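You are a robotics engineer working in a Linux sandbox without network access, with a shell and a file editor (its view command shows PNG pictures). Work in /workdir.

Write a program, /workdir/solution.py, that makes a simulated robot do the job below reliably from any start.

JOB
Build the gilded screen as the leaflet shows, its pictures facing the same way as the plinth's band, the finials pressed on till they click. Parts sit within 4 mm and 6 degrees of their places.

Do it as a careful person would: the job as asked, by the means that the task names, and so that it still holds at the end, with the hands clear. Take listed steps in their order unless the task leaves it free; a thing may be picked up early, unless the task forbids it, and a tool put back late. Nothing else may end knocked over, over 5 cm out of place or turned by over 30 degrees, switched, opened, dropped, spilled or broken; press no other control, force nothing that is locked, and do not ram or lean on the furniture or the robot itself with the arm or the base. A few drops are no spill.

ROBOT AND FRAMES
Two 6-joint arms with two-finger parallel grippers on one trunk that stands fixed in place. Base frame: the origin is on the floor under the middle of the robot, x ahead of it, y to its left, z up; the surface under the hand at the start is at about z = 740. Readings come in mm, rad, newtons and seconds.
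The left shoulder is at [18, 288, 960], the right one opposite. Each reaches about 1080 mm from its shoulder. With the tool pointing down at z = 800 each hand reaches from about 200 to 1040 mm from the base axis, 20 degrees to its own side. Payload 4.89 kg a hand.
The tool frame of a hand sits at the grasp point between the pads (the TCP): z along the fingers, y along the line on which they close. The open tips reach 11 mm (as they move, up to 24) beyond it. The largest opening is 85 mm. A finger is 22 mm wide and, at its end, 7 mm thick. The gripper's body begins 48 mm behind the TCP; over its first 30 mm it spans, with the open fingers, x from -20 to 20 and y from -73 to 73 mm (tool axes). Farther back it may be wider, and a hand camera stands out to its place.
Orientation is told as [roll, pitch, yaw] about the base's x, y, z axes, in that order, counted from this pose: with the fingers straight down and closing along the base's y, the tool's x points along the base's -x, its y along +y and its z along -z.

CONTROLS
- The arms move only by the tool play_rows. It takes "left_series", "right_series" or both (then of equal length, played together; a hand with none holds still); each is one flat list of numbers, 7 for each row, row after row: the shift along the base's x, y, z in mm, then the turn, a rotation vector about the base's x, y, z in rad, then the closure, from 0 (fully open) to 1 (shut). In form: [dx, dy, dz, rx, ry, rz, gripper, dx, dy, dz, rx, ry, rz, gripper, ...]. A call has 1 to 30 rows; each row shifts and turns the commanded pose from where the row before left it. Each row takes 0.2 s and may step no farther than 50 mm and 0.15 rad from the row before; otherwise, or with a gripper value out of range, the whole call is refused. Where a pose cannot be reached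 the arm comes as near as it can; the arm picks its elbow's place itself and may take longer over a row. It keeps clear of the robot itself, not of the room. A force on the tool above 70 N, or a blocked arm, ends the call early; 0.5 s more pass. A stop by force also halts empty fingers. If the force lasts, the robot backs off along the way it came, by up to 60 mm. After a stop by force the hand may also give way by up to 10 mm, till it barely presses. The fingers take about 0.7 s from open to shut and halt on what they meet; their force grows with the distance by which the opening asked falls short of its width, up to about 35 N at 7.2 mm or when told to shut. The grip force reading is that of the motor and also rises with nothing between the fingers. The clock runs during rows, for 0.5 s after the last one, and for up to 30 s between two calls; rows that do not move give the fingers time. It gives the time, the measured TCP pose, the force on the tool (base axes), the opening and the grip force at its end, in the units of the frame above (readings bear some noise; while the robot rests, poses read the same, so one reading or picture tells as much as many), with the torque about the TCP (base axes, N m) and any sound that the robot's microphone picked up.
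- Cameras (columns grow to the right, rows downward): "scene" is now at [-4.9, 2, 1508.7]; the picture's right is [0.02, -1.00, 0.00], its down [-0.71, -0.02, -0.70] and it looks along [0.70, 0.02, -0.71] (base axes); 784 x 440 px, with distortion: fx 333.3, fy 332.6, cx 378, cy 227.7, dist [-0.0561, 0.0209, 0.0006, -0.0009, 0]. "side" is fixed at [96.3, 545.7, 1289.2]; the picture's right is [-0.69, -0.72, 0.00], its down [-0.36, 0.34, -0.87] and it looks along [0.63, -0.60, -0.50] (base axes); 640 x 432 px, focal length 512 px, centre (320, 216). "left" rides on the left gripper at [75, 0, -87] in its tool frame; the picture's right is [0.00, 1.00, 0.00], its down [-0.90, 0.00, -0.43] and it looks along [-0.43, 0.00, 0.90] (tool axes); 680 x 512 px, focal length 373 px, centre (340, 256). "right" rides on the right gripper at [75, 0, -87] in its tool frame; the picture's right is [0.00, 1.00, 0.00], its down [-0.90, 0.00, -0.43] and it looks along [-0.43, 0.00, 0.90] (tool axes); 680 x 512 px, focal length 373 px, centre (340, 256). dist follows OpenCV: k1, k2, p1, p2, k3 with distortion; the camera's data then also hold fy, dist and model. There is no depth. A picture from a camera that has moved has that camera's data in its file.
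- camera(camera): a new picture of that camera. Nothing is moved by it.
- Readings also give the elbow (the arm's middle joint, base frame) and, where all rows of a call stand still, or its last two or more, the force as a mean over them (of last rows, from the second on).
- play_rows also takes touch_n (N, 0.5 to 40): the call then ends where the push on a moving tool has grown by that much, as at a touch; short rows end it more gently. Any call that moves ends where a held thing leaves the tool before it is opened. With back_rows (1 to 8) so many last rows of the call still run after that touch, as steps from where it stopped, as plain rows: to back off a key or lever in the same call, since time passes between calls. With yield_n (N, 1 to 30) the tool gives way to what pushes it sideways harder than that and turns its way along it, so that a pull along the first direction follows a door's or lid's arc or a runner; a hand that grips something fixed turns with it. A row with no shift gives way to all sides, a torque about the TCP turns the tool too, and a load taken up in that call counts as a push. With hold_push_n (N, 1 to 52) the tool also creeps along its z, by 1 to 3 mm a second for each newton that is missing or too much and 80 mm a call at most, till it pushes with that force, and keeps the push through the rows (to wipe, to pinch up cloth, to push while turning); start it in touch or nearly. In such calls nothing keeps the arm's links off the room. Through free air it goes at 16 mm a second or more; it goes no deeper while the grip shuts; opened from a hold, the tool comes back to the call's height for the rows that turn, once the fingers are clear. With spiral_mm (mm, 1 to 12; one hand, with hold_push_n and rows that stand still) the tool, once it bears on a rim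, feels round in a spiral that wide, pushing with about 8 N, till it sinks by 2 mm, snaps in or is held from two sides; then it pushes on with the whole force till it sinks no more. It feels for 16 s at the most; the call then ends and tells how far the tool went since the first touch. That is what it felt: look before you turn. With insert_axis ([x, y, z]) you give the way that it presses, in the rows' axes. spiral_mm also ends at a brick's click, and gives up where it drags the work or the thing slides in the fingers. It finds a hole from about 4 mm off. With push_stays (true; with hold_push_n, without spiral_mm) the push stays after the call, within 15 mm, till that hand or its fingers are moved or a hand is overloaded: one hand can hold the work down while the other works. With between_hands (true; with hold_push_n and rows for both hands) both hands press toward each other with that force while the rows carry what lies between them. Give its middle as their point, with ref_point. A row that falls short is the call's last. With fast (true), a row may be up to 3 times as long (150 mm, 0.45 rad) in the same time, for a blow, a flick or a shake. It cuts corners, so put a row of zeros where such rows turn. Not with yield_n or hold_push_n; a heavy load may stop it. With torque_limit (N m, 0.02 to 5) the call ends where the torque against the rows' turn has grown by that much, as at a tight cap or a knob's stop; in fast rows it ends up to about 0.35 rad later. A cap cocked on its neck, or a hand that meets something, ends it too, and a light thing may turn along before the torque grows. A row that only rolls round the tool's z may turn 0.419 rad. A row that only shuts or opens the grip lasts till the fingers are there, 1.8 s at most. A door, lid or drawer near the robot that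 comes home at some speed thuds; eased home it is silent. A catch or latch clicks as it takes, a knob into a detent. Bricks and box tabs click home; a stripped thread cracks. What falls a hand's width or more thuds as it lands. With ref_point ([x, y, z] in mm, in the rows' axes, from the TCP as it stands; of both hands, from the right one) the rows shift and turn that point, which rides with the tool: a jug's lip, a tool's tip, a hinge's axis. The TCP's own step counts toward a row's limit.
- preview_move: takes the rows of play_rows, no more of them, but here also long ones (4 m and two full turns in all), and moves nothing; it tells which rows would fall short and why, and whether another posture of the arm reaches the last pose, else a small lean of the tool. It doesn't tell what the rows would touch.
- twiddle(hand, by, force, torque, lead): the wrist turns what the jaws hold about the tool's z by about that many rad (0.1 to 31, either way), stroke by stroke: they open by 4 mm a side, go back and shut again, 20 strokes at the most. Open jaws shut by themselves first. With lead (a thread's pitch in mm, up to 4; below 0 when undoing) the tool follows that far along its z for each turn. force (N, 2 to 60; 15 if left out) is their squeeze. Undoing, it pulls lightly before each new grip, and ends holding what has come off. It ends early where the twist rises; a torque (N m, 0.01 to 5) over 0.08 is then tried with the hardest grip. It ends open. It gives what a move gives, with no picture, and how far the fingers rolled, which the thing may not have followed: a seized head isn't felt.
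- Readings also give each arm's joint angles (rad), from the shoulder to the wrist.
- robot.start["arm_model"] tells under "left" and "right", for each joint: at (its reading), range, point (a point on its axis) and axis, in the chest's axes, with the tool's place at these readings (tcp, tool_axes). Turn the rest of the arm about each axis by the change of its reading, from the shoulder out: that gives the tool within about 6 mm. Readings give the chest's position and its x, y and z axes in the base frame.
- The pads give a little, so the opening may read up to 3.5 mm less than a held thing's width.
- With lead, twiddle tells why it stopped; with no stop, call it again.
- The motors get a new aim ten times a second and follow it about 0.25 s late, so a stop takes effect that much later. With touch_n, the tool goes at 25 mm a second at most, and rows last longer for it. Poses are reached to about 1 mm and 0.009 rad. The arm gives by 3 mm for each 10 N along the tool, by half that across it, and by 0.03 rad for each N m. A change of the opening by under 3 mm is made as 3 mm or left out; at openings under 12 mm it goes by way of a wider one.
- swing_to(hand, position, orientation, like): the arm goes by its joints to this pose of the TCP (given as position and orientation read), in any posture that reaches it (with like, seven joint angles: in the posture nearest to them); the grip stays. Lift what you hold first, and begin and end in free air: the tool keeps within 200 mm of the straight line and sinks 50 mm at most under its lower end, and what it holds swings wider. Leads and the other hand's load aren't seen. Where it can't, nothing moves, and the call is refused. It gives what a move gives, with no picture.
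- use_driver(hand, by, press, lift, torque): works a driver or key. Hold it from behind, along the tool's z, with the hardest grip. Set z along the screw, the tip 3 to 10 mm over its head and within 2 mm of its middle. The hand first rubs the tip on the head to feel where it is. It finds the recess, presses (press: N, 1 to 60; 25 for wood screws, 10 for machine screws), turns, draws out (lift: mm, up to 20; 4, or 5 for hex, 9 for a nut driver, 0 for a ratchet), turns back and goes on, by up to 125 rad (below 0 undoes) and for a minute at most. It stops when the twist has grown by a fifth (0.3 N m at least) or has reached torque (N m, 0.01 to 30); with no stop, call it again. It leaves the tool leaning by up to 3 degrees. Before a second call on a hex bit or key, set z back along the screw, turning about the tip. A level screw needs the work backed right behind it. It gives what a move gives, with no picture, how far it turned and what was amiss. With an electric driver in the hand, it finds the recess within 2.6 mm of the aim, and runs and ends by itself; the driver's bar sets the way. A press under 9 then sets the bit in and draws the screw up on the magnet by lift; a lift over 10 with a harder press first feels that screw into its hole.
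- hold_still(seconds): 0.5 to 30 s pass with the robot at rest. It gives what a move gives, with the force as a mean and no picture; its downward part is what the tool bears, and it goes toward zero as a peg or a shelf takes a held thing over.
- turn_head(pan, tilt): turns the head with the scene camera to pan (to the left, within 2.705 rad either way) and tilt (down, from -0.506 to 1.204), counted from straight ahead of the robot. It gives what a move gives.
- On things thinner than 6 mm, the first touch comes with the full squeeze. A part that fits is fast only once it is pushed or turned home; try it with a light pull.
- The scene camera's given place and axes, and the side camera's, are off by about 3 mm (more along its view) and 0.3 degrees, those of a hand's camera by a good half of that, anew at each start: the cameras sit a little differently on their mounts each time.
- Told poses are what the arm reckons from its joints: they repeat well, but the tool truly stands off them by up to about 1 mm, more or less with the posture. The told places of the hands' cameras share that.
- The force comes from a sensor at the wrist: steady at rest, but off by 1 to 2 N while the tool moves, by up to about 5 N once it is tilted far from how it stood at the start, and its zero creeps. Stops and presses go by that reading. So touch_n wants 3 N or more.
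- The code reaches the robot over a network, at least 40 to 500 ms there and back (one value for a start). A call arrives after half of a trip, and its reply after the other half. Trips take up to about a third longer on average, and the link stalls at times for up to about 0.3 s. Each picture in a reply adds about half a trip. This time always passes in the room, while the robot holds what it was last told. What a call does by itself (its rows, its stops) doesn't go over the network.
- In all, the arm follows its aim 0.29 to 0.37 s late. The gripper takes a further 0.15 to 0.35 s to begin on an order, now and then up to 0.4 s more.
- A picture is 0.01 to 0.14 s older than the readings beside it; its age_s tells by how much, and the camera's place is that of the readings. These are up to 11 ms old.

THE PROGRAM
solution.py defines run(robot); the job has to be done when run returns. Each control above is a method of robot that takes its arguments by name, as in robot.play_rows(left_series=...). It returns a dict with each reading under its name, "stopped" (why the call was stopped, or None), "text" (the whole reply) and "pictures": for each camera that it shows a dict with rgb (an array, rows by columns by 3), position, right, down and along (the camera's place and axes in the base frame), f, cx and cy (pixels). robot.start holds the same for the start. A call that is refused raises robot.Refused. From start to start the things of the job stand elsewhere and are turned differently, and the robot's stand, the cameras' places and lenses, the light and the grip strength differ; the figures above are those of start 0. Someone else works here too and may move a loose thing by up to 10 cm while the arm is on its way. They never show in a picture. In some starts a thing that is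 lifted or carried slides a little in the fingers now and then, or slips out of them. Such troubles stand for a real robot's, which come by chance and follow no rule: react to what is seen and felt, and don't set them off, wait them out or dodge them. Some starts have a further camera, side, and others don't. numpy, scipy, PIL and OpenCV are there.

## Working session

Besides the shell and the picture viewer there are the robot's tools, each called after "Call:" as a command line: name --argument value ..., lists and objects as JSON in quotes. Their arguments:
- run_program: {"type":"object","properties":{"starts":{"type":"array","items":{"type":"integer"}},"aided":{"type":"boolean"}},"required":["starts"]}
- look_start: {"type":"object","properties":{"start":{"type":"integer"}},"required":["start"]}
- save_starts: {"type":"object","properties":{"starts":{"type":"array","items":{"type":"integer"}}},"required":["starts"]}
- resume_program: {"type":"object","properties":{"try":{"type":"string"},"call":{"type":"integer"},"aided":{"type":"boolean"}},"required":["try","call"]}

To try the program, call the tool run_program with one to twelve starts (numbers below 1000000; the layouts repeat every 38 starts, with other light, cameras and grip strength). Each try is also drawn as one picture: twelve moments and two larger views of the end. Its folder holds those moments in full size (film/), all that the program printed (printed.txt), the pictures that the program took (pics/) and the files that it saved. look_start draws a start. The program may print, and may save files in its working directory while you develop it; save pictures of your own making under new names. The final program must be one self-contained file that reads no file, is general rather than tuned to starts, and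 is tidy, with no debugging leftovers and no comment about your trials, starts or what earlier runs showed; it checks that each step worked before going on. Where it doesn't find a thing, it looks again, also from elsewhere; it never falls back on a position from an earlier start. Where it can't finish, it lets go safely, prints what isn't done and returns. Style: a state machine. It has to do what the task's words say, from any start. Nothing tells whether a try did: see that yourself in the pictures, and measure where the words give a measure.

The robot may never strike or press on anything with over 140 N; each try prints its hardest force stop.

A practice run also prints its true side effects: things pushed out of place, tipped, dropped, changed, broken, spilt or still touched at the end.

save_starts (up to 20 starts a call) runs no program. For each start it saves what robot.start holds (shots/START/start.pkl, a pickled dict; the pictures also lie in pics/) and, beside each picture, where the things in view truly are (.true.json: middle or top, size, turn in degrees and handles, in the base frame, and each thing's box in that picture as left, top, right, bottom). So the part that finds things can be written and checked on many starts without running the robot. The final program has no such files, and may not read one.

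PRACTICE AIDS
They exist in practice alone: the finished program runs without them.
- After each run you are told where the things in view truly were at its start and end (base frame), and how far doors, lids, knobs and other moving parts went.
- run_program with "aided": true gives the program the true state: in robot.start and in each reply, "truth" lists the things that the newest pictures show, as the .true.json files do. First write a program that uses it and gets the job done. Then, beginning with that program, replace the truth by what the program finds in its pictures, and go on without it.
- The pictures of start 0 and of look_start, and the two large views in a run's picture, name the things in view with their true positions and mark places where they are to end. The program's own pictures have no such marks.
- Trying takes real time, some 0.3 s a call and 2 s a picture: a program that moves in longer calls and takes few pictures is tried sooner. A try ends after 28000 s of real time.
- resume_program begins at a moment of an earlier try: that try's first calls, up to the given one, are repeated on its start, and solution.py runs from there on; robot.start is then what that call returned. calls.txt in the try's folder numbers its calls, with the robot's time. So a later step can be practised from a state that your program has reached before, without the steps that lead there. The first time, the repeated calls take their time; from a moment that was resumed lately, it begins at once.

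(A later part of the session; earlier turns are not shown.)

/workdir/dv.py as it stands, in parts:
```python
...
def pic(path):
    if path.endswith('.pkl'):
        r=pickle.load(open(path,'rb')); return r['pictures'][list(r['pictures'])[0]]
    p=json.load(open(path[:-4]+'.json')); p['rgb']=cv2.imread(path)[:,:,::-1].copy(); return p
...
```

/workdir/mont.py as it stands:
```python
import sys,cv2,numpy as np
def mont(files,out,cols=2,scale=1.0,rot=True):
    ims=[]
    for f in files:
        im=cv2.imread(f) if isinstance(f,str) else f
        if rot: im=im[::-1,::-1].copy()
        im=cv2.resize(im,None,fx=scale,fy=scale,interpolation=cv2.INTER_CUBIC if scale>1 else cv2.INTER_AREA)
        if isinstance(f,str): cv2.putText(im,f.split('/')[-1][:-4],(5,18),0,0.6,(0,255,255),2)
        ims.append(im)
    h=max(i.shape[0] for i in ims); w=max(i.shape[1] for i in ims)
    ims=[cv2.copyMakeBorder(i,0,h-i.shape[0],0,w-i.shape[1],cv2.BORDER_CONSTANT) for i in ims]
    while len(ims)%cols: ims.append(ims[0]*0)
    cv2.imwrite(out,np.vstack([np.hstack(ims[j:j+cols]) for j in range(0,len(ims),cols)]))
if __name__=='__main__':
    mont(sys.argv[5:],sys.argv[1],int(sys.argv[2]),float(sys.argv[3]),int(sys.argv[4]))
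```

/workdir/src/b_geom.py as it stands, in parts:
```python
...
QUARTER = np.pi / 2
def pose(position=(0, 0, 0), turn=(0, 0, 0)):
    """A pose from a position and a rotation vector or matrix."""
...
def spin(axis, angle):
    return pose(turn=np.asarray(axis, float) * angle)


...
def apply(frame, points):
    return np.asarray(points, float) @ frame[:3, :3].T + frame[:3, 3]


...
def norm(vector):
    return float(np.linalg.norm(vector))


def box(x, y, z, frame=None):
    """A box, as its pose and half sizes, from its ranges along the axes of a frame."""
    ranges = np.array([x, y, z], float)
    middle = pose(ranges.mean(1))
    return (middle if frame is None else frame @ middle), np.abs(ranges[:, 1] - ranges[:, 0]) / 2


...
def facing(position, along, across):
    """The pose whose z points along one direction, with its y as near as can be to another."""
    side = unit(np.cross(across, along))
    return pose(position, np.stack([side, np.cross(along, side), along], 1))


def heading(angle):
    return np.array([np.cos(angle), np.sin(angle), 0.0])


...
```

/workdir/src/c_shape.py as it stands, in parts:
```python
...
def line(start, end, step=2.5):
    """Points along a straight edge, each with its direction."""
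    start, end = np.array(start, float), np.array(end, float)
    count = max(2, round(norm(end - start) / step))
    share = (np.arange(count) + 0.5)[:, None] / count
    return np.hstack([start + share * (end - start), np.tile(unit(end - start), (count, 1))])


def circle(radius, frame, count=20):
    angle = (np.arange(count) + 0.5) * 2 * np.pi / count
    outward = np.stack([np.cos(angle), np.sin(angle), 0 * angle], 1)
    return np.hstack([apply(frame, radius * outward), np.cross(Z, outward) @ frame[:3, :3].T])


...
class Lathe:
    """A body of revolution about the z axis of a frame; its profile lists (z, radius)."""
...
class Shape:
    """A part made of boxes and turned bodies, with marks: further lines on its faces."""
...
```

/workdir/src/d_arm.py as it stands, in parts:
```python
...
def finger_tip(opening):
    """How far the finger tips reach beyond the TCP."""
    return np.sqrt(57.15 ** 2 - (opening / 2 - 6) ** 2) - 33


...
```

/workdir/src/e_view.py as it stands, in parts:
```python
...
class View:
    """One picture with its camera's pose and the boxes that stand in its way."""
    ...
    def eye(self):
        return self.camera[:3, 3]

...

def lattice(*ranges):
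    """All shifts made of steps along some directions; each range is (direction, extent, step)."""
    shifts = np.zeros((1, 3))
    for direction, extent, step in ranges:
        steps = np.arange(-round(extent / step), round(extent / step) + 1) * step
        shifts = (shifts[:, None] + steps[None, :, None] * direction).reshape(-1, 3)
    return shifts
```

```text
e last pose from here)', 'left hand would fall short': 'row 1 (row 1: joint 3 at its end (1 is at the shoulder); short by 498.0 mm and 0.0 rad; no clear posture reaches the last pose from here)', 'truth': [{'name': 'grooved post', 'centre': [844.0, 415.0, 848.0], 'size': [22.0, 22.0, 180.0], 'yaw': -90.0, 'tilt': 0, 'foot_top_z': [758.0, 938.0]}, {'name': 'grooved post', 'centre': [844.0, 360.0, 848.0], 'size': [22.0, 22.0, 180.0], 'yaw': -90.0, 'tilt': 0, 'foot_top_z': [758.0, 938.0]}, {'name': 'grooved post', 'centre': [844.0, 305.0, 848.0], 'size': [22.0, 22.0, 180.0], 'yaw': -90.0, 'tilt': 0, 'foot_top_z': [758.0, 938.0]}, {'name': 'grooved post', 'centre': [844.0, 250.0, 848.0], 'size': [22.0, 22.0, 180.0], 'yaw': -90.0, 'tilt': 0, 'foot_top_z': [758.0, 938.0]}, {'name': 'short green panel', 'centre': [804.0, -290.0, 776.0], 'size': [68.0, 8.0, 40.0], 'yaw': -90.0, 'tilt': 0, 'foot_top_z': [756.0, 796.0]}, {'name': 'gilded rail', 'centre': [710.0, 306.0, 760.0], 'size': [68.0, 18.0, 16.0], 'yaw': 137.0, 'tilt': 0, 'foot_top_z': [752.0, 768.0]}, {'name': 'short green panel', 'centre': [749.0, -190.0, 776.0], 'size': [68.0, 8.0, 40.0], 'yaw': -90.0, 'tilt': 0, 'foot_top_z': [756.0, 796.0]}, {'name': 'gilded rail', 'centre': [676.0, 228.0, 760.0], 'size': [68.0, 18.0, 16.0], 'yaw': 179.0, 'tilt': 0, 'foot_top_z': [752.0, 768.0]}, {'name': 'short green panel', 'centre': [749.0, -290.0, 776.0], 'size': [68.0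, 8.0, 40.0], 'yaw': -90.0, 'tilt': 0, 'foot_top_z': [756.0, 796.0]}, {'name': 'gilded rail', 'centre': [751.0, 466.0, 748.0], 'size': [68.0, 18.0, 16.0], 'yaw': -180.0, 'tilt': 0, 'foot_top_z': [740.0, 756.0]}, {'name': 'lily panel', 'centre': [859.0, -290.0, 792.0], 'size': [68.0, 8.0, 73.0], 'yaw': -90.0, 'tilt': 0, 'foot_top_z': [756.0, 829.0]}, {'name': 'olive panel', 'centre': [804.0, -190.0, 792.0], 'size': [68.0, 8.0, 73.0], 'yaw': -90.0, 'tilt': 0, 'foot_top_z': [756.0, 829.0]}, {'name': 'star panel', 'centre': [859.0, -190.0, 792.0], 'size': [68.0, 8.0, 73.0], 'yaw': -90.0, 'tilt': 0, 'foot_top_z': [756.0, 829.0]}, {'name': 'top beam', 'centre': [604.0, -10.0, 761.0], 'size': [290.0, 28.0, 18.0], 'yaw': 86.0, 'tilt': 0, 'foot_top_z': [752.0, 770.0]}, {'name': 'sun crest', 'centre': [689.0, -290.0, 789.0], 'size': [50.0, 8.0, 66.0], 'yaw': -90.0, 'tilt': 0, 'foot_top_z': [756.0, 822.0]}, {'name': 'acorn finial', 'centre': [575.0, 300.0, 750.0], 'size': [21.0, 21.0, 35.0], 'yaw': 80.0, 'tilt': 85, 'foot_top_z': [735.0, 766.0]}], 'pictures': {}}

start 3: the program ran to its end; ended at 32 s after 26 calls; force stops 0; side effects: none; picture: runs/006_start3/film.png
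truly, at the start (base frame, mm): grooved post middle [794.0, 265.0, 848.0], turned -90.0 degrees; grooved post middle [794.0, 210.0, 848.0], turned -90.0 degrees; grooved post middle [794.0, 155.0, 848.0], turned -90.0 degrees; grooved post middle [794.0, 100.0, 848.0], turned -90.0 degrees; short green panel middle [754.0, -440.0, 776.0], turned -90.0 degrees; gilded rail middle [621.0, 173.0, 760.0], turned 88.0 degrees; short green panel middle [699.0, -340.0, 776.0], turned -90.0 degrees; gilded rail middle [853.0, 157.0, 757.0], turned 47.0 degrees; short green panel middle [699.0, -440.0, 776.0], turned -90.0 degrees; gilded rail middle [890.0, 242.0, 748.0], turned -99.0 degrees; lily panel middle [809.0, -440.0, 792.0], turned -90.0 degrees; olive panel middle [754.0, -340.0, 792.0], turned -90.0 degrees; star panel middle [809.0, -340.0, 792.0], turned -90.0 degrees; top beam middle [587.0, -95.0, 761.0], turned -90.0 degrees; sun crest middle [639.0, -440.0, 789.0], turned -90.0 degrees; acorn finial middle [578.0, 177.0, 762.0], turned -34.0 degrees
truly, at the end (base frame, mm): grooved post middle [794.0, 265.0, 848.0], turned -90.0 degrees; grooved post middle [794.0, 210.0, 848.0], turned -90.0 degrees; grooved post middle [794.0, 155.0, 848.0], turned -90.0 degrees; grooved post middle [794.0, 100.0, 848.0], turned -90.0 degrees; short green panel middle [754.0, -440.0, 776.0], turned -90.0 degrees; gilded rail middle [621.0, 173.0, 760.0], turned 88.0 degrees; short green panel middle [699.0, -340.0, 776.0], turned -90.0 degrees; gilded rail middle [853.0, 157.0, 757.0], turned 47.0 degrees; short green panel middle [699.0, -440.0, 776.0], turned -90.0 degrees; gilded rail middle [890.0, 242.0, 748.0], turned -99.0 degrees; lily panel middle [809.0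, -440.0, 792.0], turned -90.0 degrees; olive panel middle [754.0, -340.0, 792.0], turned -90.0 degrees; star panel middle [809.0, -340.0, 792.0], turned -90.0 degrees; top beam middle [587.0, -95.0, 761.0], turned -90.0 degrees; sun crest middle [639.0, -440.0, 789.0], turned -90.0 degrees; acorn finial middle [578.0, 177.0, 762.0], turned -34.0 degrees
e last pose from here)', 'left hand would fall short': 'row 1 (row 1: joint 3 at its end (1 is at the shoulder); short by 498.0 mm and 0.0 rad; no clear posture reaches the last pose from here)', 'truth': [{'name': 'grooved post', 'centre': [794.0, 265.0, 848.0], 'size': [22.0, 22.0, 180.0], 'yaw': -90.0, 'tilt': 0, 'foot_top_z': [758.0, 938.0]}, {'name': 'grooved post', 'centre': [794.0, 210.0, 848.0], 'size': [22.0, 22.0, 180.0], 'yaw': -90.0, 'tilt': 0, 'foot_top_z': [758.0, 938.0]}, {'name': 'grooved post', 'centre': [794.0, 155.0, 848.0], 'size': [22.0, 22.0, 180.0], 'yaw': -90.0, 'tilt': 0, 'foot_top_z': [758.0, 938.0]}, {'name': 'grooved post', 'centre': [794.0, 100.0, 848.0], 'size': [22.0, 22.0, 180.0], 'yaw': -90.0, 'tilt': 0, 'foot_top_z': [758.0, 938.0]}, {'name': 'short green panel', 'centre': [754.0, -440.0, 776.0], 'size': [68.0, 8.0, 40.0], 'yaw': -90.0, 'tilt': 0, 'foot_top_z': [756.0, 796.0]}, {'name': 'gilded rail', 'centre': [621.0, 173.0, 760.0], 'size': [68.0, 18.0, 16.0], 'yaw': 88.0, 'tilt': 0, 'foot_top_z': [752.0, 768.0]}, {'name': 'short green panel', 'centre': [699.0, -340.0, 776.0], 'size': [68.0, 8.0, 40.0], 'yaw': -90.0, 'tilt': 0, 'foot_top_z': [756.0, 796.0]}, {'name': 'gilded rail', 'centre': [853.0, 157.0, 757.0], 'size': [68.0, 18.0, 16.0], 'yaw': 47.0, 'tilt': 21, 'foot_top_z': [739.0, 775.0]}, {'name': 'short green panel', 'centre': [699.0, -440.0, 776.0], 'size': [68.0, 8.0, 40.0],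 'yaw': -90.0, 'tilt': 0, 'foot_top_z': [756.0, 796.0]}, {'name': 'gilded rail', 'centre': [890.0, 242.0, 748.0], 'size': [68.0, 18.0, 16.0], 'yaw': -99.0, 'tilt': 0, 'foot_top_z': [740.0, 756.0]}, {'name': 'lily panel', 'centre': [809.0, -440.0, 792.0], 'size': [68.0, 8.0, 73.0], 'yaw': -90.0, 'tilt': 0, 'foot_top_z': [756.0, 829.0]}, {'name': 'olive panel', 'centre': [754.0, -340.0, 792.0], 'size': [68.0, 8.0, 73.0], 'yaw': -90.0, 'tilt': 0, 'foot_top_z': [756.0, 829.0]}, {'name': 'star panel', 'centre': [809.0, -340.0, 792.0], 'size': [68.0, 8.0, 73.0], 'yaw': -90.0, 'tilt': 0, 'foot_top_z': [756.0, 829.0]}, {'name': 'top beam', 'centre': [587.0, -95.0, 761.0], 'size': [290.0, 28.0, 18.0], 'yaw': -90.0, 'tilt': 0, 'foot_top_z': [752.0, 770.0]}, {'name': 'sun crest', 'centre': [639.0, -440.0, 789.0], 'size': [50.0, 8.0, 66.0], 'yaw': -90.0, 'tilt': 0, 'foot_top_z': [756.0, 822.0]}, {'name': 'acorn finial', 'centre': [578.0, 177.0, 762.0], 'size': [21.0, 21.0, 35.0], 'yaw': -34.0, 'tilt': 85, 'foot_top_z': [747.0, 778.0]}], 'pictures': {}}

start 5: the program ran to its end; ended at 34 s after 26 calls; force stops 0; side effects: none; picture: runs/006_start5/film.png
truly, at the start (base frame, mm): grooved post middle [694.0, 365.0, 848.0], turned -90.0 degrees; grooved post middle [694.0, 310.0, 848.0], turned -90.0 degrees; grooved post middle [694.0, 255.0, 848.0], turned -90.0 degrees; grooved post middle [694.0, 200.0, 848.0], turned -90.0 degrees; short green panel middle [654.0, -340.0, 776.0], turned -90.0 degrees; gilded rail middle [743.0, 416.0, 757.0], turned 107.0 degrees; short green panel middle [599.0, -240.0, 776.0], turned -90.0 degrees; gilded rail middle [599.0, 232.0, 760.0], turned -48.0 degrees; short green panel middle [599.0, -340.0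, 776.0], turned -90.0 degrees; gilded rail middle [522.0, 341.0, 760.0], turned 144.0 degrees; lily panel middle [709.0, -340.0, 792.0], turned -90.0 degrees; olive panel middle [654.0, -240.0, 792.0], turned -90.0 degrees; star panel middle [709.0, -240.0, 792.0], turned -90.0 degrees; top beam middle [447.0, -18.0, 761.0], turned -95.0 degrees; sun crest middle [539.0, -340.0, 789.0], turned -90.0 degrees; acorn finial middle [533.0, 119.0, 762.0], turned 115.0 degrees
truly, at the end (base frame, mm): grooved post middle [694.0, 365.0, 848.0], turned -90.0 degrees; grooved post middle [694.0, 310.0, 848.0], turned -90.0 degrees; grooved post middle [694.0, 255.0, 848.0], turned -90.0 degrees; grooved post middle [694.0, 200.0, 848.0], turned -90.0 degrees; short green panel middle [654.0, -340.0, 776.0], turned -90.0 degrees; gilded rail middle [743.0, 416.0, 757.0], turned 107.0 degrees; short green panel middle [599.0, -240.0, 776.0], turned -90.0 degrees; gilded rail middle [599.0, 232.0, 760.0], turned -48.0 degrees; short green panel middle [599.0, -340.0, 776.0], turned -90.0 degrees; gilded rail middle [522.0, 341.0, 760.0], turned 144.0 degrees; lily panel middle [709.0, -340.0, 792.0], turned -90.0 degrees; olive panel middle [654.0, -240.0, 792.0], turned -90.0 degrees; star panel middle [709.0, -240.0, 792.0], turned -90.0 degrees; top beam middle [447.0, -18.0, 761.0], turned -95.0 degrees; sun crest middle [539.0, -340.0, 789.0], turned -90.0 degrees; acorn finial middle [533.0, 119.0, 762.0], turned 115.0 degrees
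last pose from here)', 'left hand would fall short': 'row 1 (row 1: joint 3 at its end (1 is at the shoulder); short by 498.0 mm and 0.0 rad; no clear posture reaches the last pose from here)', 'truth': [{'name': 'grooved post', 'centre': [694.0, 365.0, 848.0], 'size': [22.0, 22.0, 180.0], 'yaw': -90.0, 'tilt': 0, 'foot_top_z': [758.0, 938.0]}, {'name': 'grooved post', 'centre': [694.0, 310.0, 848.0], 'size': [22.0, 22.0, 180.0], 'yaw': -90.0, 'tilt': 0, 'foot_top_z': [758.0, 938.0]}, {'name': 'grooved post', 'centre': [694.0, 255.0, 848.0], 'size': [22.0, 22.0, 180.0], 'yaw': -90.0, 'tilt': 0, 'foot_top_z': [758.0, 938.0]}, {'name': 'grooved post', 'centre': [694.0, 200.0, 848.0], 'size': [22.0, 22.0, 180.0], 'yaw': -90.0, 'tilt': 0, 'foot_top_z': [758.0, 938.0]}, {'name': 'short green panel', 'centre': [654.0, -340.0, 776.0], 'size': [68.0, 8.0, 40.0], 'yaw': -90.0, 'tilt': 0, 'foot_top_z': [756.0, 796.0]}, {'name': 'gilded rail', 'centre': [743.0, 416.0, 757.0], 'size': [68.0, 18.0, 16.0], 'yaw': 107.0, 'tilt': 19, 'foot_top_z': [738.0, 776.0]}, {'name': 'short green panel', 'centre': [599.0, -240.0, 776.0], 'size': [68.0, 8.0, 40.0], 'yaw': -90.0, 'tilt': 0, 'foot_top_z': [756.0, 796.0]}, {'name': 'gilded rail', 'centre': [599.0, 232.0, 760.0], 'size': [68.0, 18.0, 16.0], 'yaw': -48.0, 'tilt': 0, 'foot_top_z': [752.0, 768.0]}, {'name': 'short green panel', 'centre': [599.0, -340.0, 776.0], 'size': [68.0, 8.0, 40.0], 'yaw': -90.0, 'tilt': 0, 'foot_top_z': [756.0, 796.0]}, {'name': 'gilded rail', 'centre': [522.0, 341.0, 760.0], 'size': [68.0, 18.0, 16.0], 'yaw': 144.0, 'tilt': 0, 'foot_top_z': [752.0, 768.0]}, {'name': 'lily panel', 'centre': [709.0, -340.0, 792.0], 'size': [68.0, 8.0, 73.0], 'yaw': -90.0, 'tilt': 0, 'foot_top_z': [756.0, 829.0]}, {'name': 'olive panel',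 'centre': [654.0, -240.0, 792.0], 'size': [68.0, 8.0, 73.0], 'yaw': -90.0, 'tilt': 0, 'foot_top_z': [756.0, 829.0]}, {'name': 'star panel', 'centre': [709.0, -240.0, 792.0], 'size': [68.0, 8.0, 73.0], 'yaw': -90.0, 'tilt': 0, 'foot_top_z': [756.0, 829.0]}, {'name': 'top beam', 'centre': [447.0, -18.0, 761.0], 'size': [290.0, 28.0, 18.0], 'yaw': -95.0, 'tilt': 0, 'foot_top_z': [752.0, 770.0]}, {'name': 'sun crest', 'centre': [539.0, -340.0, 789.0], 'size': [50.0, 8.0, 66.0], 'yaw': -90.0, 'tilt': 0, 'foot_top_z': [756.0, 822.0]}, {'name': 'acorn finial', 'centre': [533.0, 119.0, 762.0], 'size': [21.0, 21.0, 35.0], 'yaw': 115.0, 'tilt': 85, 'foot_top_z': [749.0, 776.0]}], 'pictures': {}}

start 6: the program ran to its end; ended at 29 s after 26 calls; force stops 0; side effects: none; picture: runs/006_start6/film.png
truly, at the start (base frame, mm): grooved post middle [744.0, 315.0, 848.0], turned -90.0 degrees; grooved post middle [744.0, 260.0, 848.0], turned -90.0 degrees; grooved post middle [744.0, 205.0, 848.0], turned -90.0 degrees; grooved post middle [744.0, 150.0, 848.0], turned -90.0 degrees; short green panel middle [704.0, -390.0, 776.0], turned -90.0 degrees; gilded rail middle [581.0, 294.0, 760.0], turned -114.0 degrees; short green panel middle [649.0, -290.0, 776.0], turned -90.0 degrees; gilded rail middle [826.0, 330.0, 754.0], turned -10.0 degrees; short green panel middle [649.0, -390.0, 776.0], turned -90.0 degrees; gilded rail middle [664.0, 214.0, 760.0], turned -146.0 degrees; lily panel middle [759.0, -390.0, 792.0], turned -90.0 degrees; olive panel middle [704.0, -290.0, 792.0], turned -90.0 degrees; star panel middle [759.0, -290.0, 792.0], turned -90.0 degrees; top beam middle [472.0, 54.0, 749.0], turned -90.0 degrees; sun crest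 middle [589.0, -390.0, 789.0], turned -90.0 degrees; acorn finial middle [532.0, 299.0, 762.0], turned 18.0 degrees
truly, at the end (base frame, mm): grooved post middle [744.0, 315.0, 848.0], turned -90.0 degrees; grooved post middle [744.0, 260.0, 848.0], turned -90.0 degrees; grooved post middle [744.0, 205.0, 848.0], turned -90.0 degrees; grooved post middle [744.0, 150.0, 848.0], turned -90.0 degrees; short green panel middle [704.0, -390.0, 776.0], turned -90.0 degrees; gilded rail middle [581.0, 294.0, 760.0], turned -114.0 degrees; short green panel middle [649.0, -290.0, 776.0], turned -90.0 degrees; gilded rail middle [826.0, 330.0, 754.0], turned -10.0 degrees; short green panel middle [649.0, -390.0, 776.0], turned -90.0 degrees; gilded rail middle [664.0, 214.0, 760.0], turned -146.0 degrees; lily panel middle [759.0, -390.0, 792.0], turned -90.0 degrees; olive panel middle [704.0, -290.0, 792.0], turned -90.0 degrees; star panel middle [759.0, -290.0, 792.0], turned -90.0 degrees; top beam middle [472.0, 54.0, 749.0], turned -90.0 degrees; sun crest middle [589.0, -390.0, 789.0], turned -90.0 degrees; acorn finial middle [532.0, 299.0, 762.0], turned 18.0 degrees
last pose from here)', 'left hand would fall short': 'row 1 (row 1: joint 3 at its end (1 is at the shoulder); short by 497.0 mm and 0.0 rad; no clear posture reaches the last pose from here)', 'truth': [{'name': 'grooved post', 'centre': [744.0, 315.0, 848.0], 'size': [22.0, 22.0, 180.0], 'yaw': -90.0, 'tilt': 0, 'foot_top_z': [758.0, 938.0]}, {'name': 'grooved post', 'centre': [744.0, 260.0, 848.0], 'size': [22.0, 22.0, 180.0], 'yaw': -90.0, 'tilt': 0, 'foot_top_z': [758.0, 938.0]}, {'name': 'grooved post', 'centre': [744.0, 205.0, 848.0], 'size': [22.0, 22.0, 180.0], 'yaw': -90.0, 'tilt': 0,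 'foot_top_z': [758.0, 938.0]}, {'name': 'grooved post', 'centre': [744.0, 150.0, 848.0], 'size': [22.0, 22.0, 180.0], 'yaw': -90.0, 'tilt': 0, 'foot_top_z': [758.0, 938.0]}, {'name': 'short green panel', 'centre': [704.0, -390.0, 776.0], 'size': [68.0, 8.0, 40.0], 'yaw': -90.0, 'tilt': 0, 'foot_top_z': [756.0, 796.0]}, {'name': 'gilded rail', 'centre': [581.0, 294.0, 760.0], 'size': [68.0, 18.0, 16.0], 'yaw': -114.0, 'tilt': 0, 'foot_top_z': [752.0, 768.0]}, {'name': 'short green panel', 'centre': [649.0, -290.0, 776.0], 'size': [68.0, 8.0, 40.0], 'yaw': -90.0, 'tilt': 0, 'foot_top_z': [756.0, 796.0]}, {'name': 'gilded rail', 'centre': [826.0, 330.0, 754.0], 'size': [68.0, 18.0, 16.0], 'yaw': -10.0, 'tilt': 11, 'foot_top_z': [739.0, 768.0]}, {'name': 'short green panel', 'centre': [649.0, -390.0, 776.0], 'size': [68.0, 8.0, 40.0], 'yaw': -90.0, 'tilt': 0, 'foot_top_z': [756.0, 796.0]}, {'name': 'gilded rail', 'centre': [664.0, 214.0, 760.0], 'size': [68.0, 18.0, 16.0], 'yaw': -146.0, 'tilt': 0, 'foot_top_z': [752.0, 768.0]}, {'name': 'lily panel', 'centre': [759.0, -390.0, 792.0], 'size': [68.0, 8.0, 73.0], 'yaw': -90.0, 'tilt': 0, 'foot_top_z': [756.0, 829.0]}, {'name': 'olive panel', 'centre': [704.0, -290.0, 792.0], 'size': [68.0, 8.0, 73.0], 'yaw': -90.0, 'tilt': 0, 'foot_top_z': [756.0, 829.0]}, {'name': 'star panel', 'centre': [759.0, -290.0, 792.0], 'size': [68.0, 8.0, 73.0], 'yaw': -90.0, 'tilt': 0, 'foot_top_z': [756.0, 829.0]}, {'name': 'top beam', 'centre': [472.0, 54.0, 749.0], 'size': [290.0, 28.0, 18.0], 'yaw': -90.0, 'tilt': 0, 'foot_top_z': [740.0, 758.0]}, {'name': 'sun crest', 'centre': [589.0, -390.0, 789.0], 'size': [50.0, 8.0, 66.0], 'yaw': -90.0, 'tilt': 0, 'foot_top_z': [756.0, 822.0]}, {'name': 'acorn finial', 'centre': [532.0, 299.0, 762.0], 'size':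 [21.0, 21.0, 35.0], 'yaw': 18.0, 'tilt': 85, 'foot_top_z': [747.0, 778.0]}], 'pictures': {}}
```

```bash
cd /workdir; ls runs; cat runs/*start1/printed.txt
```

```text
003_start13
004_start0
005_start0
006_start1
006_start10
006_start13
006_start2
006_start20
006_start25
006_start3
006_start37
006_start4
006_start5
006_start6
006_start7
left -150 380 254
left 50 380 122
left 50 190 80
left -150 190 246
left -150 0 150
left 50 0 1
right -150 -380 248
right 50 -380 127
right 50 -190 105
right -150 -190 275
{'stopped': None, 'text': 'left hand would fall short: row 1 (row 1: joint 3 at its end (1 is at the shoulder); short by 498.0 mm and 0.0 rad; no clear posture reaches the last pose from here)', 'left hand would fall short': 'row 1 (row 1: joint 3 at its end (1 is at the shoulder); short by 498.0 mm and 0.0 rad; no clear posture reaches the last pose from here)', 'truth': [{'name': 'grooved post', 'centre': [794.0, 315.0, 848.0], 'size': [22.0, 22.0, 180.0], 'yaw': -90.0, 'tilt': 0, 'foot_top_z': [758.0, 938.0]}, {'name': 'grooved post', 'centre': [794.0, 260.0, 848.0], 'size': [22.0, 22.0, 180.0], 'yaw': -90.0, 'tilt': 0, 'foot_top_z': [758.0, 938.0]}, {'name': 'grooved post', 'centre': [794.0, 205.0, 848.0], 'size': [22.0, 22.0, 180.0], 'yaw': -90.0, 'tilt': 0, 'foot_top_z': [758.0, 938.0]}, {'name': 'grooved post', 'centre': [794.0, 150.0, 848.0], 'size': [22.0, 22.0, 180.0], 'yaw': -90.0, 'tilt': 0, 'foot_top_z': [758.0, 938.0]}, {'name': 'short green panel', 'centre': [754.0, -390.0, 776.0], 'size': [68.0, 8.0, 40.0], 'yaw': -90.0, 'tilt': 0, 'foot_top_z': [756.0, 796.0]}, {'name': 'gilded rail', 'centre': [705.0, 368.0, 756.0], 'size': [68.0, 18.0, 16.0], 'yaw': 134.0, 'tilt': 19, 'foot_top_z': [739.0, 774.0]}, {'name': 'short green panel', 'centre': [699.0, -290.0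, 776.0], 'size': [68.0, 8.0, 40.0], 'yaw': -90.0, 'tilt': 0, 'foot_top_z': [756.0, 796.0]}, {'name': 'gilded rail', 'centre': [882.0, 316.0, 748.0], 'size': [68.0, 18.0, 16.0], 'yaw': 13.0, 'tilt': 0, 'foot_top_z': [740.0, 756.0]}, {'name': 'short green panel', 'centre': [699.0, -390.0, 776.0], 'size': [68.0, 8.0, 40.0], 'yaw': -90.0, 'tilt': 0, 'foot_top_z': [756.0, 796.0]}, {'name': 'gilded rail', 'centre': [646.0, 230.0, 760.0], 'size': [68.0, 18.0, 16.0], 'yaw': -42.0, 'tilt': 0, 'foot_top_z': [752.0, 768.0]}, {'name': 'lily panel', 'centre': [809.0, -390.0, 792.0], 'size': [68.0, 8.0, 73.0], 'yaw': -90.0, 'tilt': 0, 'foot_top_z': [756.0, 829.0]}, {'name': 'olive panel', 'centre': [754.0, -290.0, 792.0], 'size': [68.0, 8.0, 73.0], 'yaw': -90.0, 'tilt': 0, 'foot_top_z': [756.0, 829.0]}, {'name': 'star panel', 'centre': [809.0, -290.0, 792.0], 'size': [68.0, 8.0, 73.0], 'yaw': -90.0, 'tilt': 0, 'foot_top_z': [756.0, 829.0]}, {'name': 'top beam', 'centre': [585.0, -79.0, 761.0], 'size': [290.0, 28.0, 18.0], 'yaw': 91.0, 'tilt': 0, 'foot_top_z': [752.0, 770.0]}, {'name': 'sun crest', 'centre': [639.0, -390.0, 789.0], 'size': [50.0, 8.0, 66.0], 'yaw': -90.0, 'tilt': 0, 'foot_top_z': [756.0, 822.0]}, {'name': 'acorn finial', 'centre': [522.0, 190.0, 750.0], 'size': [21.0, 21.0, 35.0], 'yaw': 143.0, 'tilt': 85, 'foot_top_z': [735.0, 766.0]}], 'pictures': {}}
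```

```bash
cd /workdir && ls runs/006_start13/pics | grep -v json | tr '\n' ' '; python mont.py v/a.png 4 0.7 1 $(ls runs/006_start13/pics/*_left.png | tail -6) $(ls runs/006_start13/pics/*_right.png | tail -4) $(ls runs/006_start13/pics/*_scene.png | tail -2)
```

```text
000_left.png 000_right.png 000_scene.png 000_side.png 001_scene.png 005_left.png 007_left.png 010_left.png 012_left.png 015_left.png 017_left.png 021_right.png 024_right.png 026_right.png 029_right.png 031_scene.png 
```

View /workdir/v/a.png

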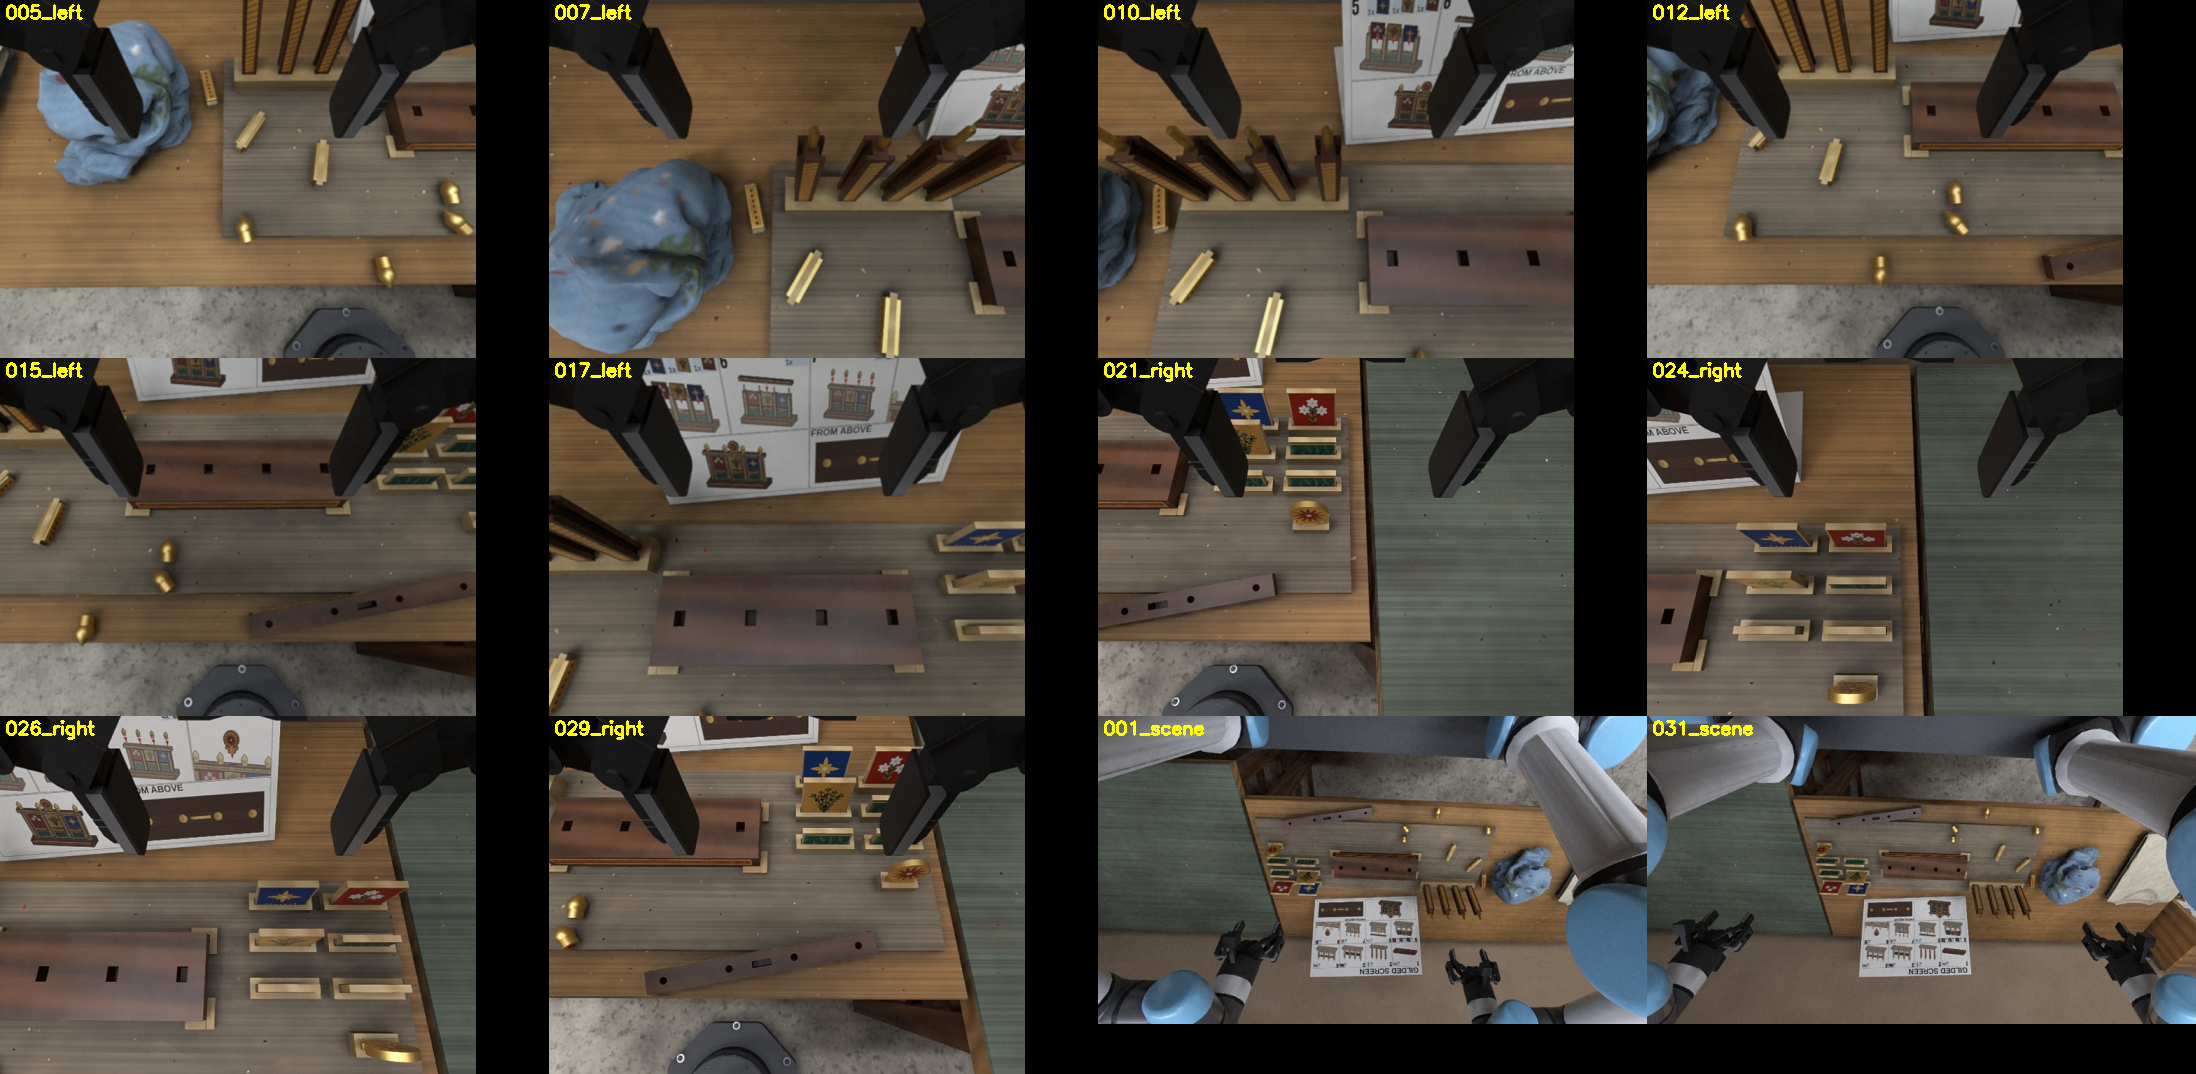

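```bash
cd /workdir && cat > t12.py <<'E'
from dv import *
ims=[]
for s,names in ((13,(0,1,4,6,9)),(4,(0,3,4,6,7)),(25,(0,2,4,8,9))):
    fs=sorted(f for f in glob.glob(f'runs/006_start{s}/pics/*.png') if '000_' not in f and 'scene' not in f)
    for k in names:
        v=View(pic(fs[k]))
        g=np.clip((v.gold-0.08)/0.4,-1,1); r=np.clip((v.red-0.08)/0.5,-1,1)
        im=np.dstack([np.clip(-g,0,1)+0*g,np.clip(g,0,1),np.clip(r,0,1)])+np.clip(-r,0,1)[...,None]*np.array([1,0,0])
        ims.append((np.clip(im,0,1)*255).astype(np.uint8))
mont(ims,'v/a.png',5,0.58,True)
E
python t12.py
```

```text
(no output)
```

View /workdir/v/a.png

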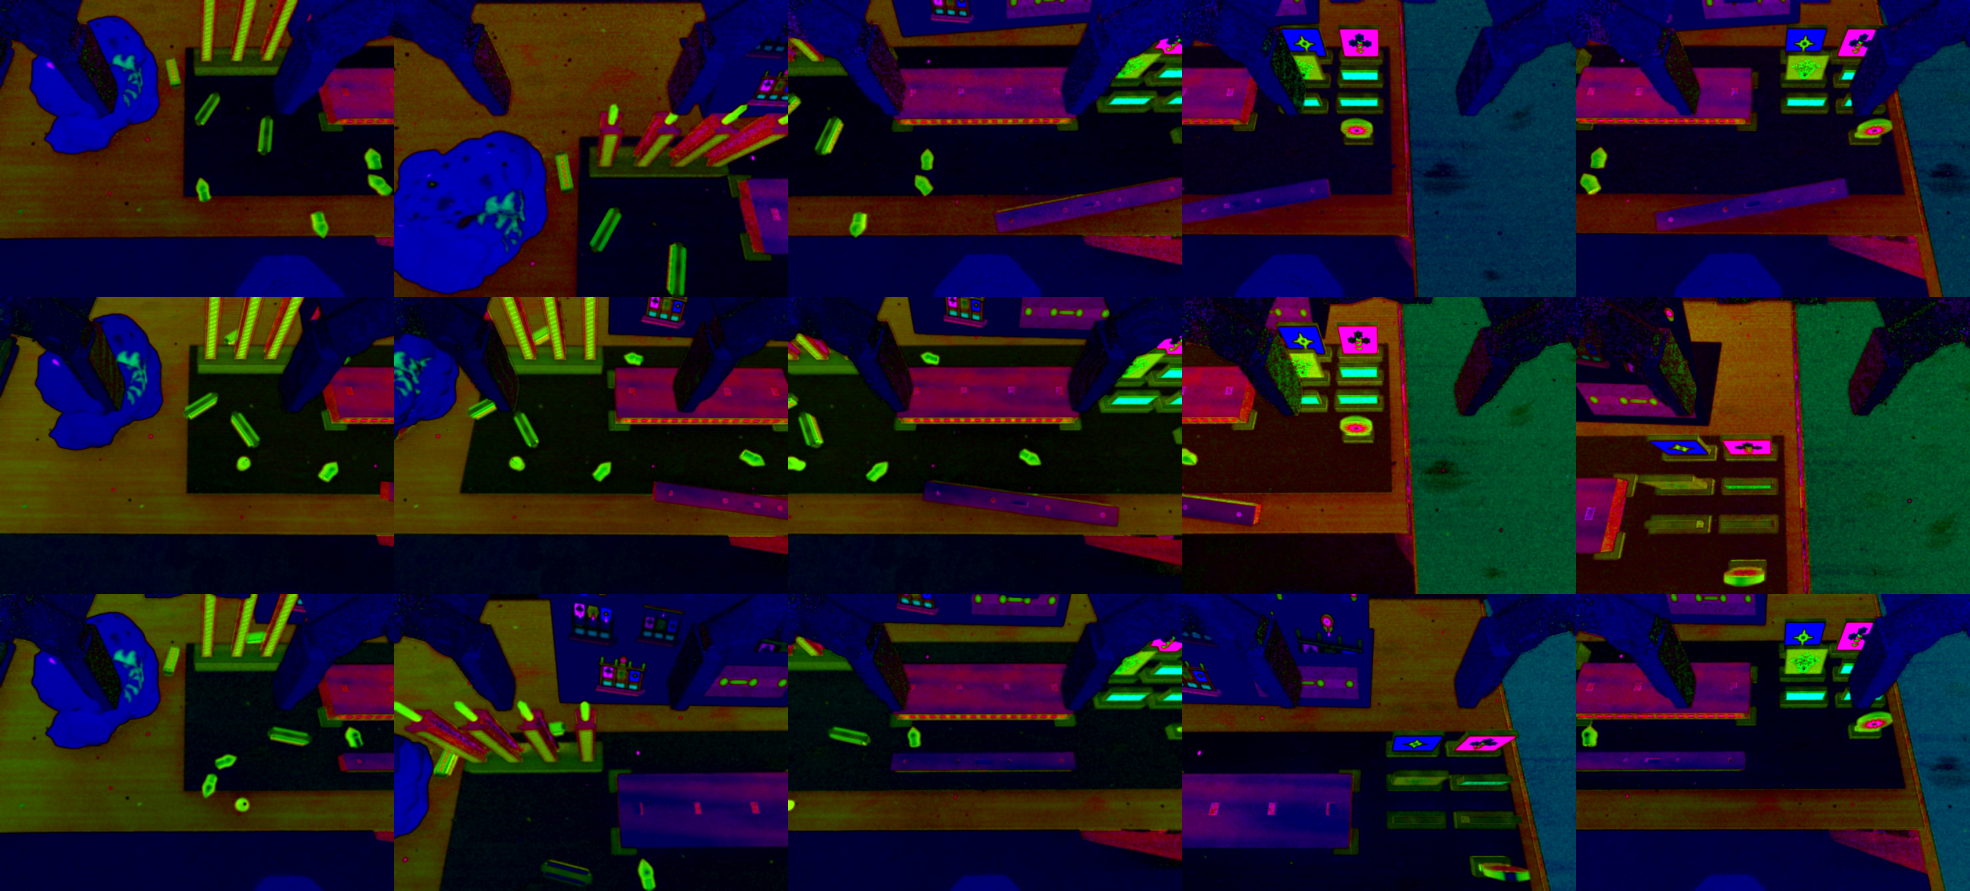

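```bash
cd /workdir && cat > src/d_parts.py <<'E'


# ------------------------------------------------------------------ the kit

# The jig's frame lies in the middle of the plinth's top; the band faces its -x.
PITCH = 82.0
POST_YS = PITCH * np.array([-1.5, -0.5, 0.5, 1.5])
BAY_YS = PITCH * np.array([-1.0, 0.0, 1.0])
BOARD_TOP, TABLE_TOP = -30.0, -42.0


def frame_marks(corner, first, second, step=2.0):
    """The four sides of a rectangle."""
    corners = np.array(corner, float) + np.array([0 * first, first, first + second, second, 0 * first])
    return np.vstack([line(a, b, step) for a, b in zip(corners, corners[1:])])


def spots(middle, *ranges):
    return np.array(middle, float) + lattice(*ranges)


PLINTH = Shape([box((-50, 50), (-150, 150), (BOARD_TOP, 0))],
               marks=[frame_marks((-8.6, y - 6.1, 0), 17.2 * X, 12.2 * Y, 1.2) for y in POST_YS],
               cores=[box((x - 12, x + 12), (y - 19, y + 19), (BOARD_TOP, BOARD_TOP + 6))
                      for x in (-48, 48) for y in (-141, 141)])
BOARD = box((-168, 130), (-395, 400), (TABLE_TOP, BOARD_TOP))
TABLE = box((-600, 900), (-1200, 1200), (TABLE_TOP - 100, TABLE_TOP))
LEAFLET = box((0, 80), (-310, 310), (0, 320), pose((135, 0, TABLE_TOP), 0.4 * Y))


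class Grasp:
    """A pose of the tool in a part's frame, with the part's width there and a cost."""

    def __init__(self, tool, width, cost):
        self.tool, self.width, self.cost = tool, width, cost


def pinch(closing, width, anchors, bites, cost=0.0):
    """Grasps that close along one axis of a part, coming from all round that axis.

    Each anchor is (point, cost); each bite is (how far the tips reach past the point, how far
    the point lies beside the pads' middle, cost).
    """
    first = -Z if abs(closing[2]) < 0.5 else X
    grasps = []
    for angle, side, (point, far), (depth, aside, poor) in itertools.product(
            np.arange(24) * np.pi / 12, (1, -1), anchors, bites):
        tool = facing(point, apply(spin(closing, angle), first), side * closing)
        grasps.append(Grasp(tool @ pose((aside, 0, depth - finger_tip(width))), width, cost + far + poor))
    return grasps


class Kind:
    """One sort of part, in the frame that it has in the finished screen.

    paints:  (paint, points, normal) of its faces; the first is what a search looks for
    rests:   (turn, height of the origin, holder) for each way in which it can stand or lie
    twins:   the turns that leave it looking the same
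    stroke:  how far above its seat it first meets what takes it
    sinks:   how far it may slide down its grooves by itself where the hand can't follow
    """

    def __init__(self, name, count, shape, paints, rests, grasps, twins, stroke, sinks=0):
        self.name, self.count, self.shape, self.paints = name, count, shape, paints
        self.rests, self.grasps, self.twins = rests, grasps, twins
        self.stroke, self.sinks = stroke, sinks
        self.key = paints[0][1].mean(0)
        self.centre = shape.hull[0][0][:3, 3]
        self.radius = norm(shape.hull[0][1])


UPRIGHT, HALF_TURN = np.eye(4), spin(Z, np.pi)
ON_BACK, ON_FACE, ON_SIDE = spin(Y, QUARTER), spin(Y, -QUARTER), spin(X, QUARTER)
LOW_BITES = [(0, 0), (4, 0.5), (-4, 0.5)]


def bites(*depths):
    """Bites of these depths, the first being the best, in the pads' middle or beside it."""
    return [(depth, aside, 0.4 * rank + cost) for rank, depth in enumerate(depths)
            for aside, cost in LOW_BITES]


def post():
    flanges = [box(side * np.array(x), (-11, 11), z) for side in (-1, 1)
               for x, z in (((4.7, 11), (0, 124)), ((7, 11), (124, 130)))]
    shape = Shape(flanges + [box((-4.7, 4.7), (-6, 6), (0, 130)), box((-8, 8), (-5.5, 5.5), (-20, 0))],
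                  [Lathe([(130, 0), (130, 4), (156, 4), (160, 2.2), (160, 0)], count=10)],
                  [line((x, y, 6), (x, y, 125), 4) for x in (-11, 11) for y in (-6.25, 6.25)],
                  cores=[box((-7, 7), (-6, 6), (0, 130)), box((-3, 3), (-3, 3), (130, 158))][:1],
                  hull=[box((-11, 11), (-11, 11), (0, 130)), box((-4, 4), (-4, 4), (130, 160)),
                        box((-8, 8), (-5.5, 5.5), (-20, 0))])
    paints = [('gilt', spots((0, 0, 146), (Z, 8, 4)), None)]
    paints += [('gilt', spots((11 * side, 0, 70), (Z, 45, 15)), side * X) for side in (-1, 1)]
    anchors = [((0, 0, z), cost) for z, cost in ((116, 0), (100, 1), (65, 2), (30, 3))]
    return Kind('post', 4, shape, paints,
                [(UPRIGHT, 26, [box((-17, 17), (-28, 28), (-26, 0))]), (ON_BACK, 11, []), (ON_SIDE, 11, [])],
                pinch(X, 22, anchors, bites(20, 9)) + pinch(Y, 22, anchors, bites(20, 9), 1.0),
                [UPRIGHT, HALF_TURN], stroke=20)


def panel(name, count, paint, height, stroke, sinks):
    shape = Shape([box((-4, 4), (-34, 34), (0, height))],
                  marks=[line((-4, y, 2), (-4, y, height - 6), 3) for y in (-32, 32)])
    face = np.vstack([spots((-4, y, height / 2 + 4), (Z, height / 2 - 12, 4)) for y in (-27, 27)])
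    top = [((0, y, height), abs(y) / 5) for y in (0, -6, 6)]
    grasps = (pinch(X, 8, top, [(20, 0, 0), (13, 0, 0.3), (10, 0, 0.8)])
              + pinch(X, 8, [((0, -22, height / 2), 0), ((0, 22, height / 2), 0), ((0, 0, 8), 0)],
                      [(10, 0, 0)], 2.0)
              + pinch(Y, 68, [((0, 0, z), 0) for z in (12, height / 2, height - 12)],
                      [(12, 0, 0), (2.8, 0, 1.0)], 2.0))
    return Kind(name, count, shape, [(paint, face, -X)],
                [(UPRIGHT, 4, [box((-12, 12), (-42.5, 42.5), (-4, 12))]), (ON_BACK, 4, []), (ON_FACE, 4, [])],
                grasps, [UPRIGHT], stroke, sinks)


def rail():
    shape = Shape([box((-9, 9), (-28, 28), (0, 16)), box((-4, 4), (-34, 34), (0, 16))])
    along = [((0, y, 8), abs(y) / 8) for y in (0, -17, 17)]
    flip = pose((0, 0, 16), np.pi * X)
    return Kind('rail', 3, shape, [('bright', spots((0, 0, 8), (Y, 20, 10)), None)],
                [(UPRIGHT, 0, []), (ON_BACK, 9, [])],
                pinch(X, 18, along, bites(5.5, 2.5)) + pinch(Z, 16, along, bites(6.5, 3), 0.5)
                + pinch(Y, 68, along[:1], bites(5.5, 2.5), 1.5),
                [UPRIGHT, HALF_TURN, flip, flip @ HALF_TURN], stroke=90, sinks=22)


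def beam():
    marks = [circle(4.55, pose((0, y, 18)), 14) for y in POST_YS]
    marks.append(frame_marks((-4.3, -12.25, 18), 8.6 * X, 24.5 * Y, 1.5))
    along = [((0, y, 9), abs(y) / 15) for y in (0, -15, 15, -40, 40, -70, 70)]
    return Kind('beam', 1, Shape([box((-14, 14), (-145, 145), (0, 18))], marks=marks),
                [('dark', np.vstack([spots((0, y, 18), (Y, 20, 10)) for y in (-82, 82)]), Z)],
                [(UPRIGHT, 0, []), (ON_BACK, 14, [])],
                pinch(X, 28, along, bites(6.5, 3.5)) + pinch(Z, 18, along, bites(11, 4), 0.5),
                [UPRIGHT, HALF_TURN], stroke=30)


def finial():
    profile = [(0, 0), (0, 9), (12, 9), (15, 10.1), (18.5, 10.4), (21.5, 10.1), (26, 7.7), (30, 4.7), (35, 0)]
    shape = Shape(lathes=[Lathe(profile)],
                  hull=[box((-9.5, 9.5), (-9.5, 9.5), (0, 27)), box((-4, 4), (-4, 4), (27, 35))])
    round_bites = [(8.7, 0, 0), (14, 0, 0.1), (6, 0, 0.8)] + [
        (depth, side * aside, cost) for depth, aside, cost in ((7, 2.5, 0.3), (6.2, 5, 0.7)) for side in (-1, 1)]
    grasps = [grasp for angle in np.arange(12) * np.pi / 12
              for grasp in pinch(heading(angle), 20.8, [((0, 0, 18), 0)], round_bites)]
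    grasps += pinch(Z, 35, [((0, 0, 17.5), 0)], [(8, 0, 0)], 2.0)
    return Kind('finial', 4, shape, [('gilt', spots((0, 0, 15), (Z, 9, 3)), None)],
                [(spin(Y, 1.484), 9, []), (UPRIGHT, 0, [])],
                grasps, [spin(Z, angle) for angle in np.arange(24) * np.pi / 12], stroke=12)


def crest():
    shape = Shape([box((-4, 4), (-20, 20), (0, 8)), box((-3.75, 3.75), (-11.75, 11.75), (-13, 0))],
                  [Lathe([(-4, 0), (-4, 25), (4, 25), (4, 0)], pose((0, 0, 28.5), QUARTER * Y), 48)],
                  hull=[box((-4, 4), (-25, 25), (0, 53.5)), box((-3.75, 3.75), (-11.75, 11.75), (-13, 0))])
    rim = circle(22, pose((0, 0, 28.5), QUARTER * Y), 8)[:, :3]
    disc = [((0, 0, 28.5), 0)]
    return Kind('crest', 1, shape, [('gilt', rim, None)],
                [(UPRIGHT, 17, [box((-12, 12), (-21, 21), (-17, 0))]), (ON_BACK, 4, []), (ON_FACE, 4, [])],
                pinch(X, 8, disc, [(-3, 0, 0), (-12, 0, 1)]) + pinch(Y, 50, disc, [(2.8, 0, 0), (10, 0, 0)], 2.0),
                [UPRIGHT], stroke=13)


POST, RAIL, BEAM, FINIAL, CREST = post(), rail(), beam(), finial(), crest()
GREEN = panel('green panel', 3, 'green', 40, stroke=130, sinks=34)
LILY, OLIVE, STAR = (panel(name, 1, paint, 73, stroke=74, sinks=0) for name, paint in (
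    ('lily panel', 'red'), ('olive panel', 'gilt'), ('star panel', 'blue')))
KINDS = [POST, CREST, GREEN, OLIVE, LILY, STAR, BEAM, RAIL, FINIAL]
E
python - <<'E'
import re
p='/workdir/src/e_view.py'; s=open(p).read()
# lattice belongs with the geometry
i=s.index('def lattice('); lat=s[i:]; s=s[:i].rstrip()+'\n'
open(p,'w').write(s); open('/workdir/src/b_geom.py','a').write('\n\n'+lat)
E
cat > t13.py <<'E'
from dv import *
t=time.time()
print([ (k.name,len(k.grasps),len(k.shape.edges)) for k in KINDS])
E
time python t13.py
```

```text
[('post', 2304, 644), ('crest', 192, 156), ('green panel', 864, 194), ('olive panel', 864, 248), ('lily panel', 864, 248), ('star panel', 864, 248), ('beam', 4032, 364), ('rail', 2016, 180), ('finial', 4080, 0)]
real	0m1.247s
user	0m1.403s
sys	0m0.032s
```

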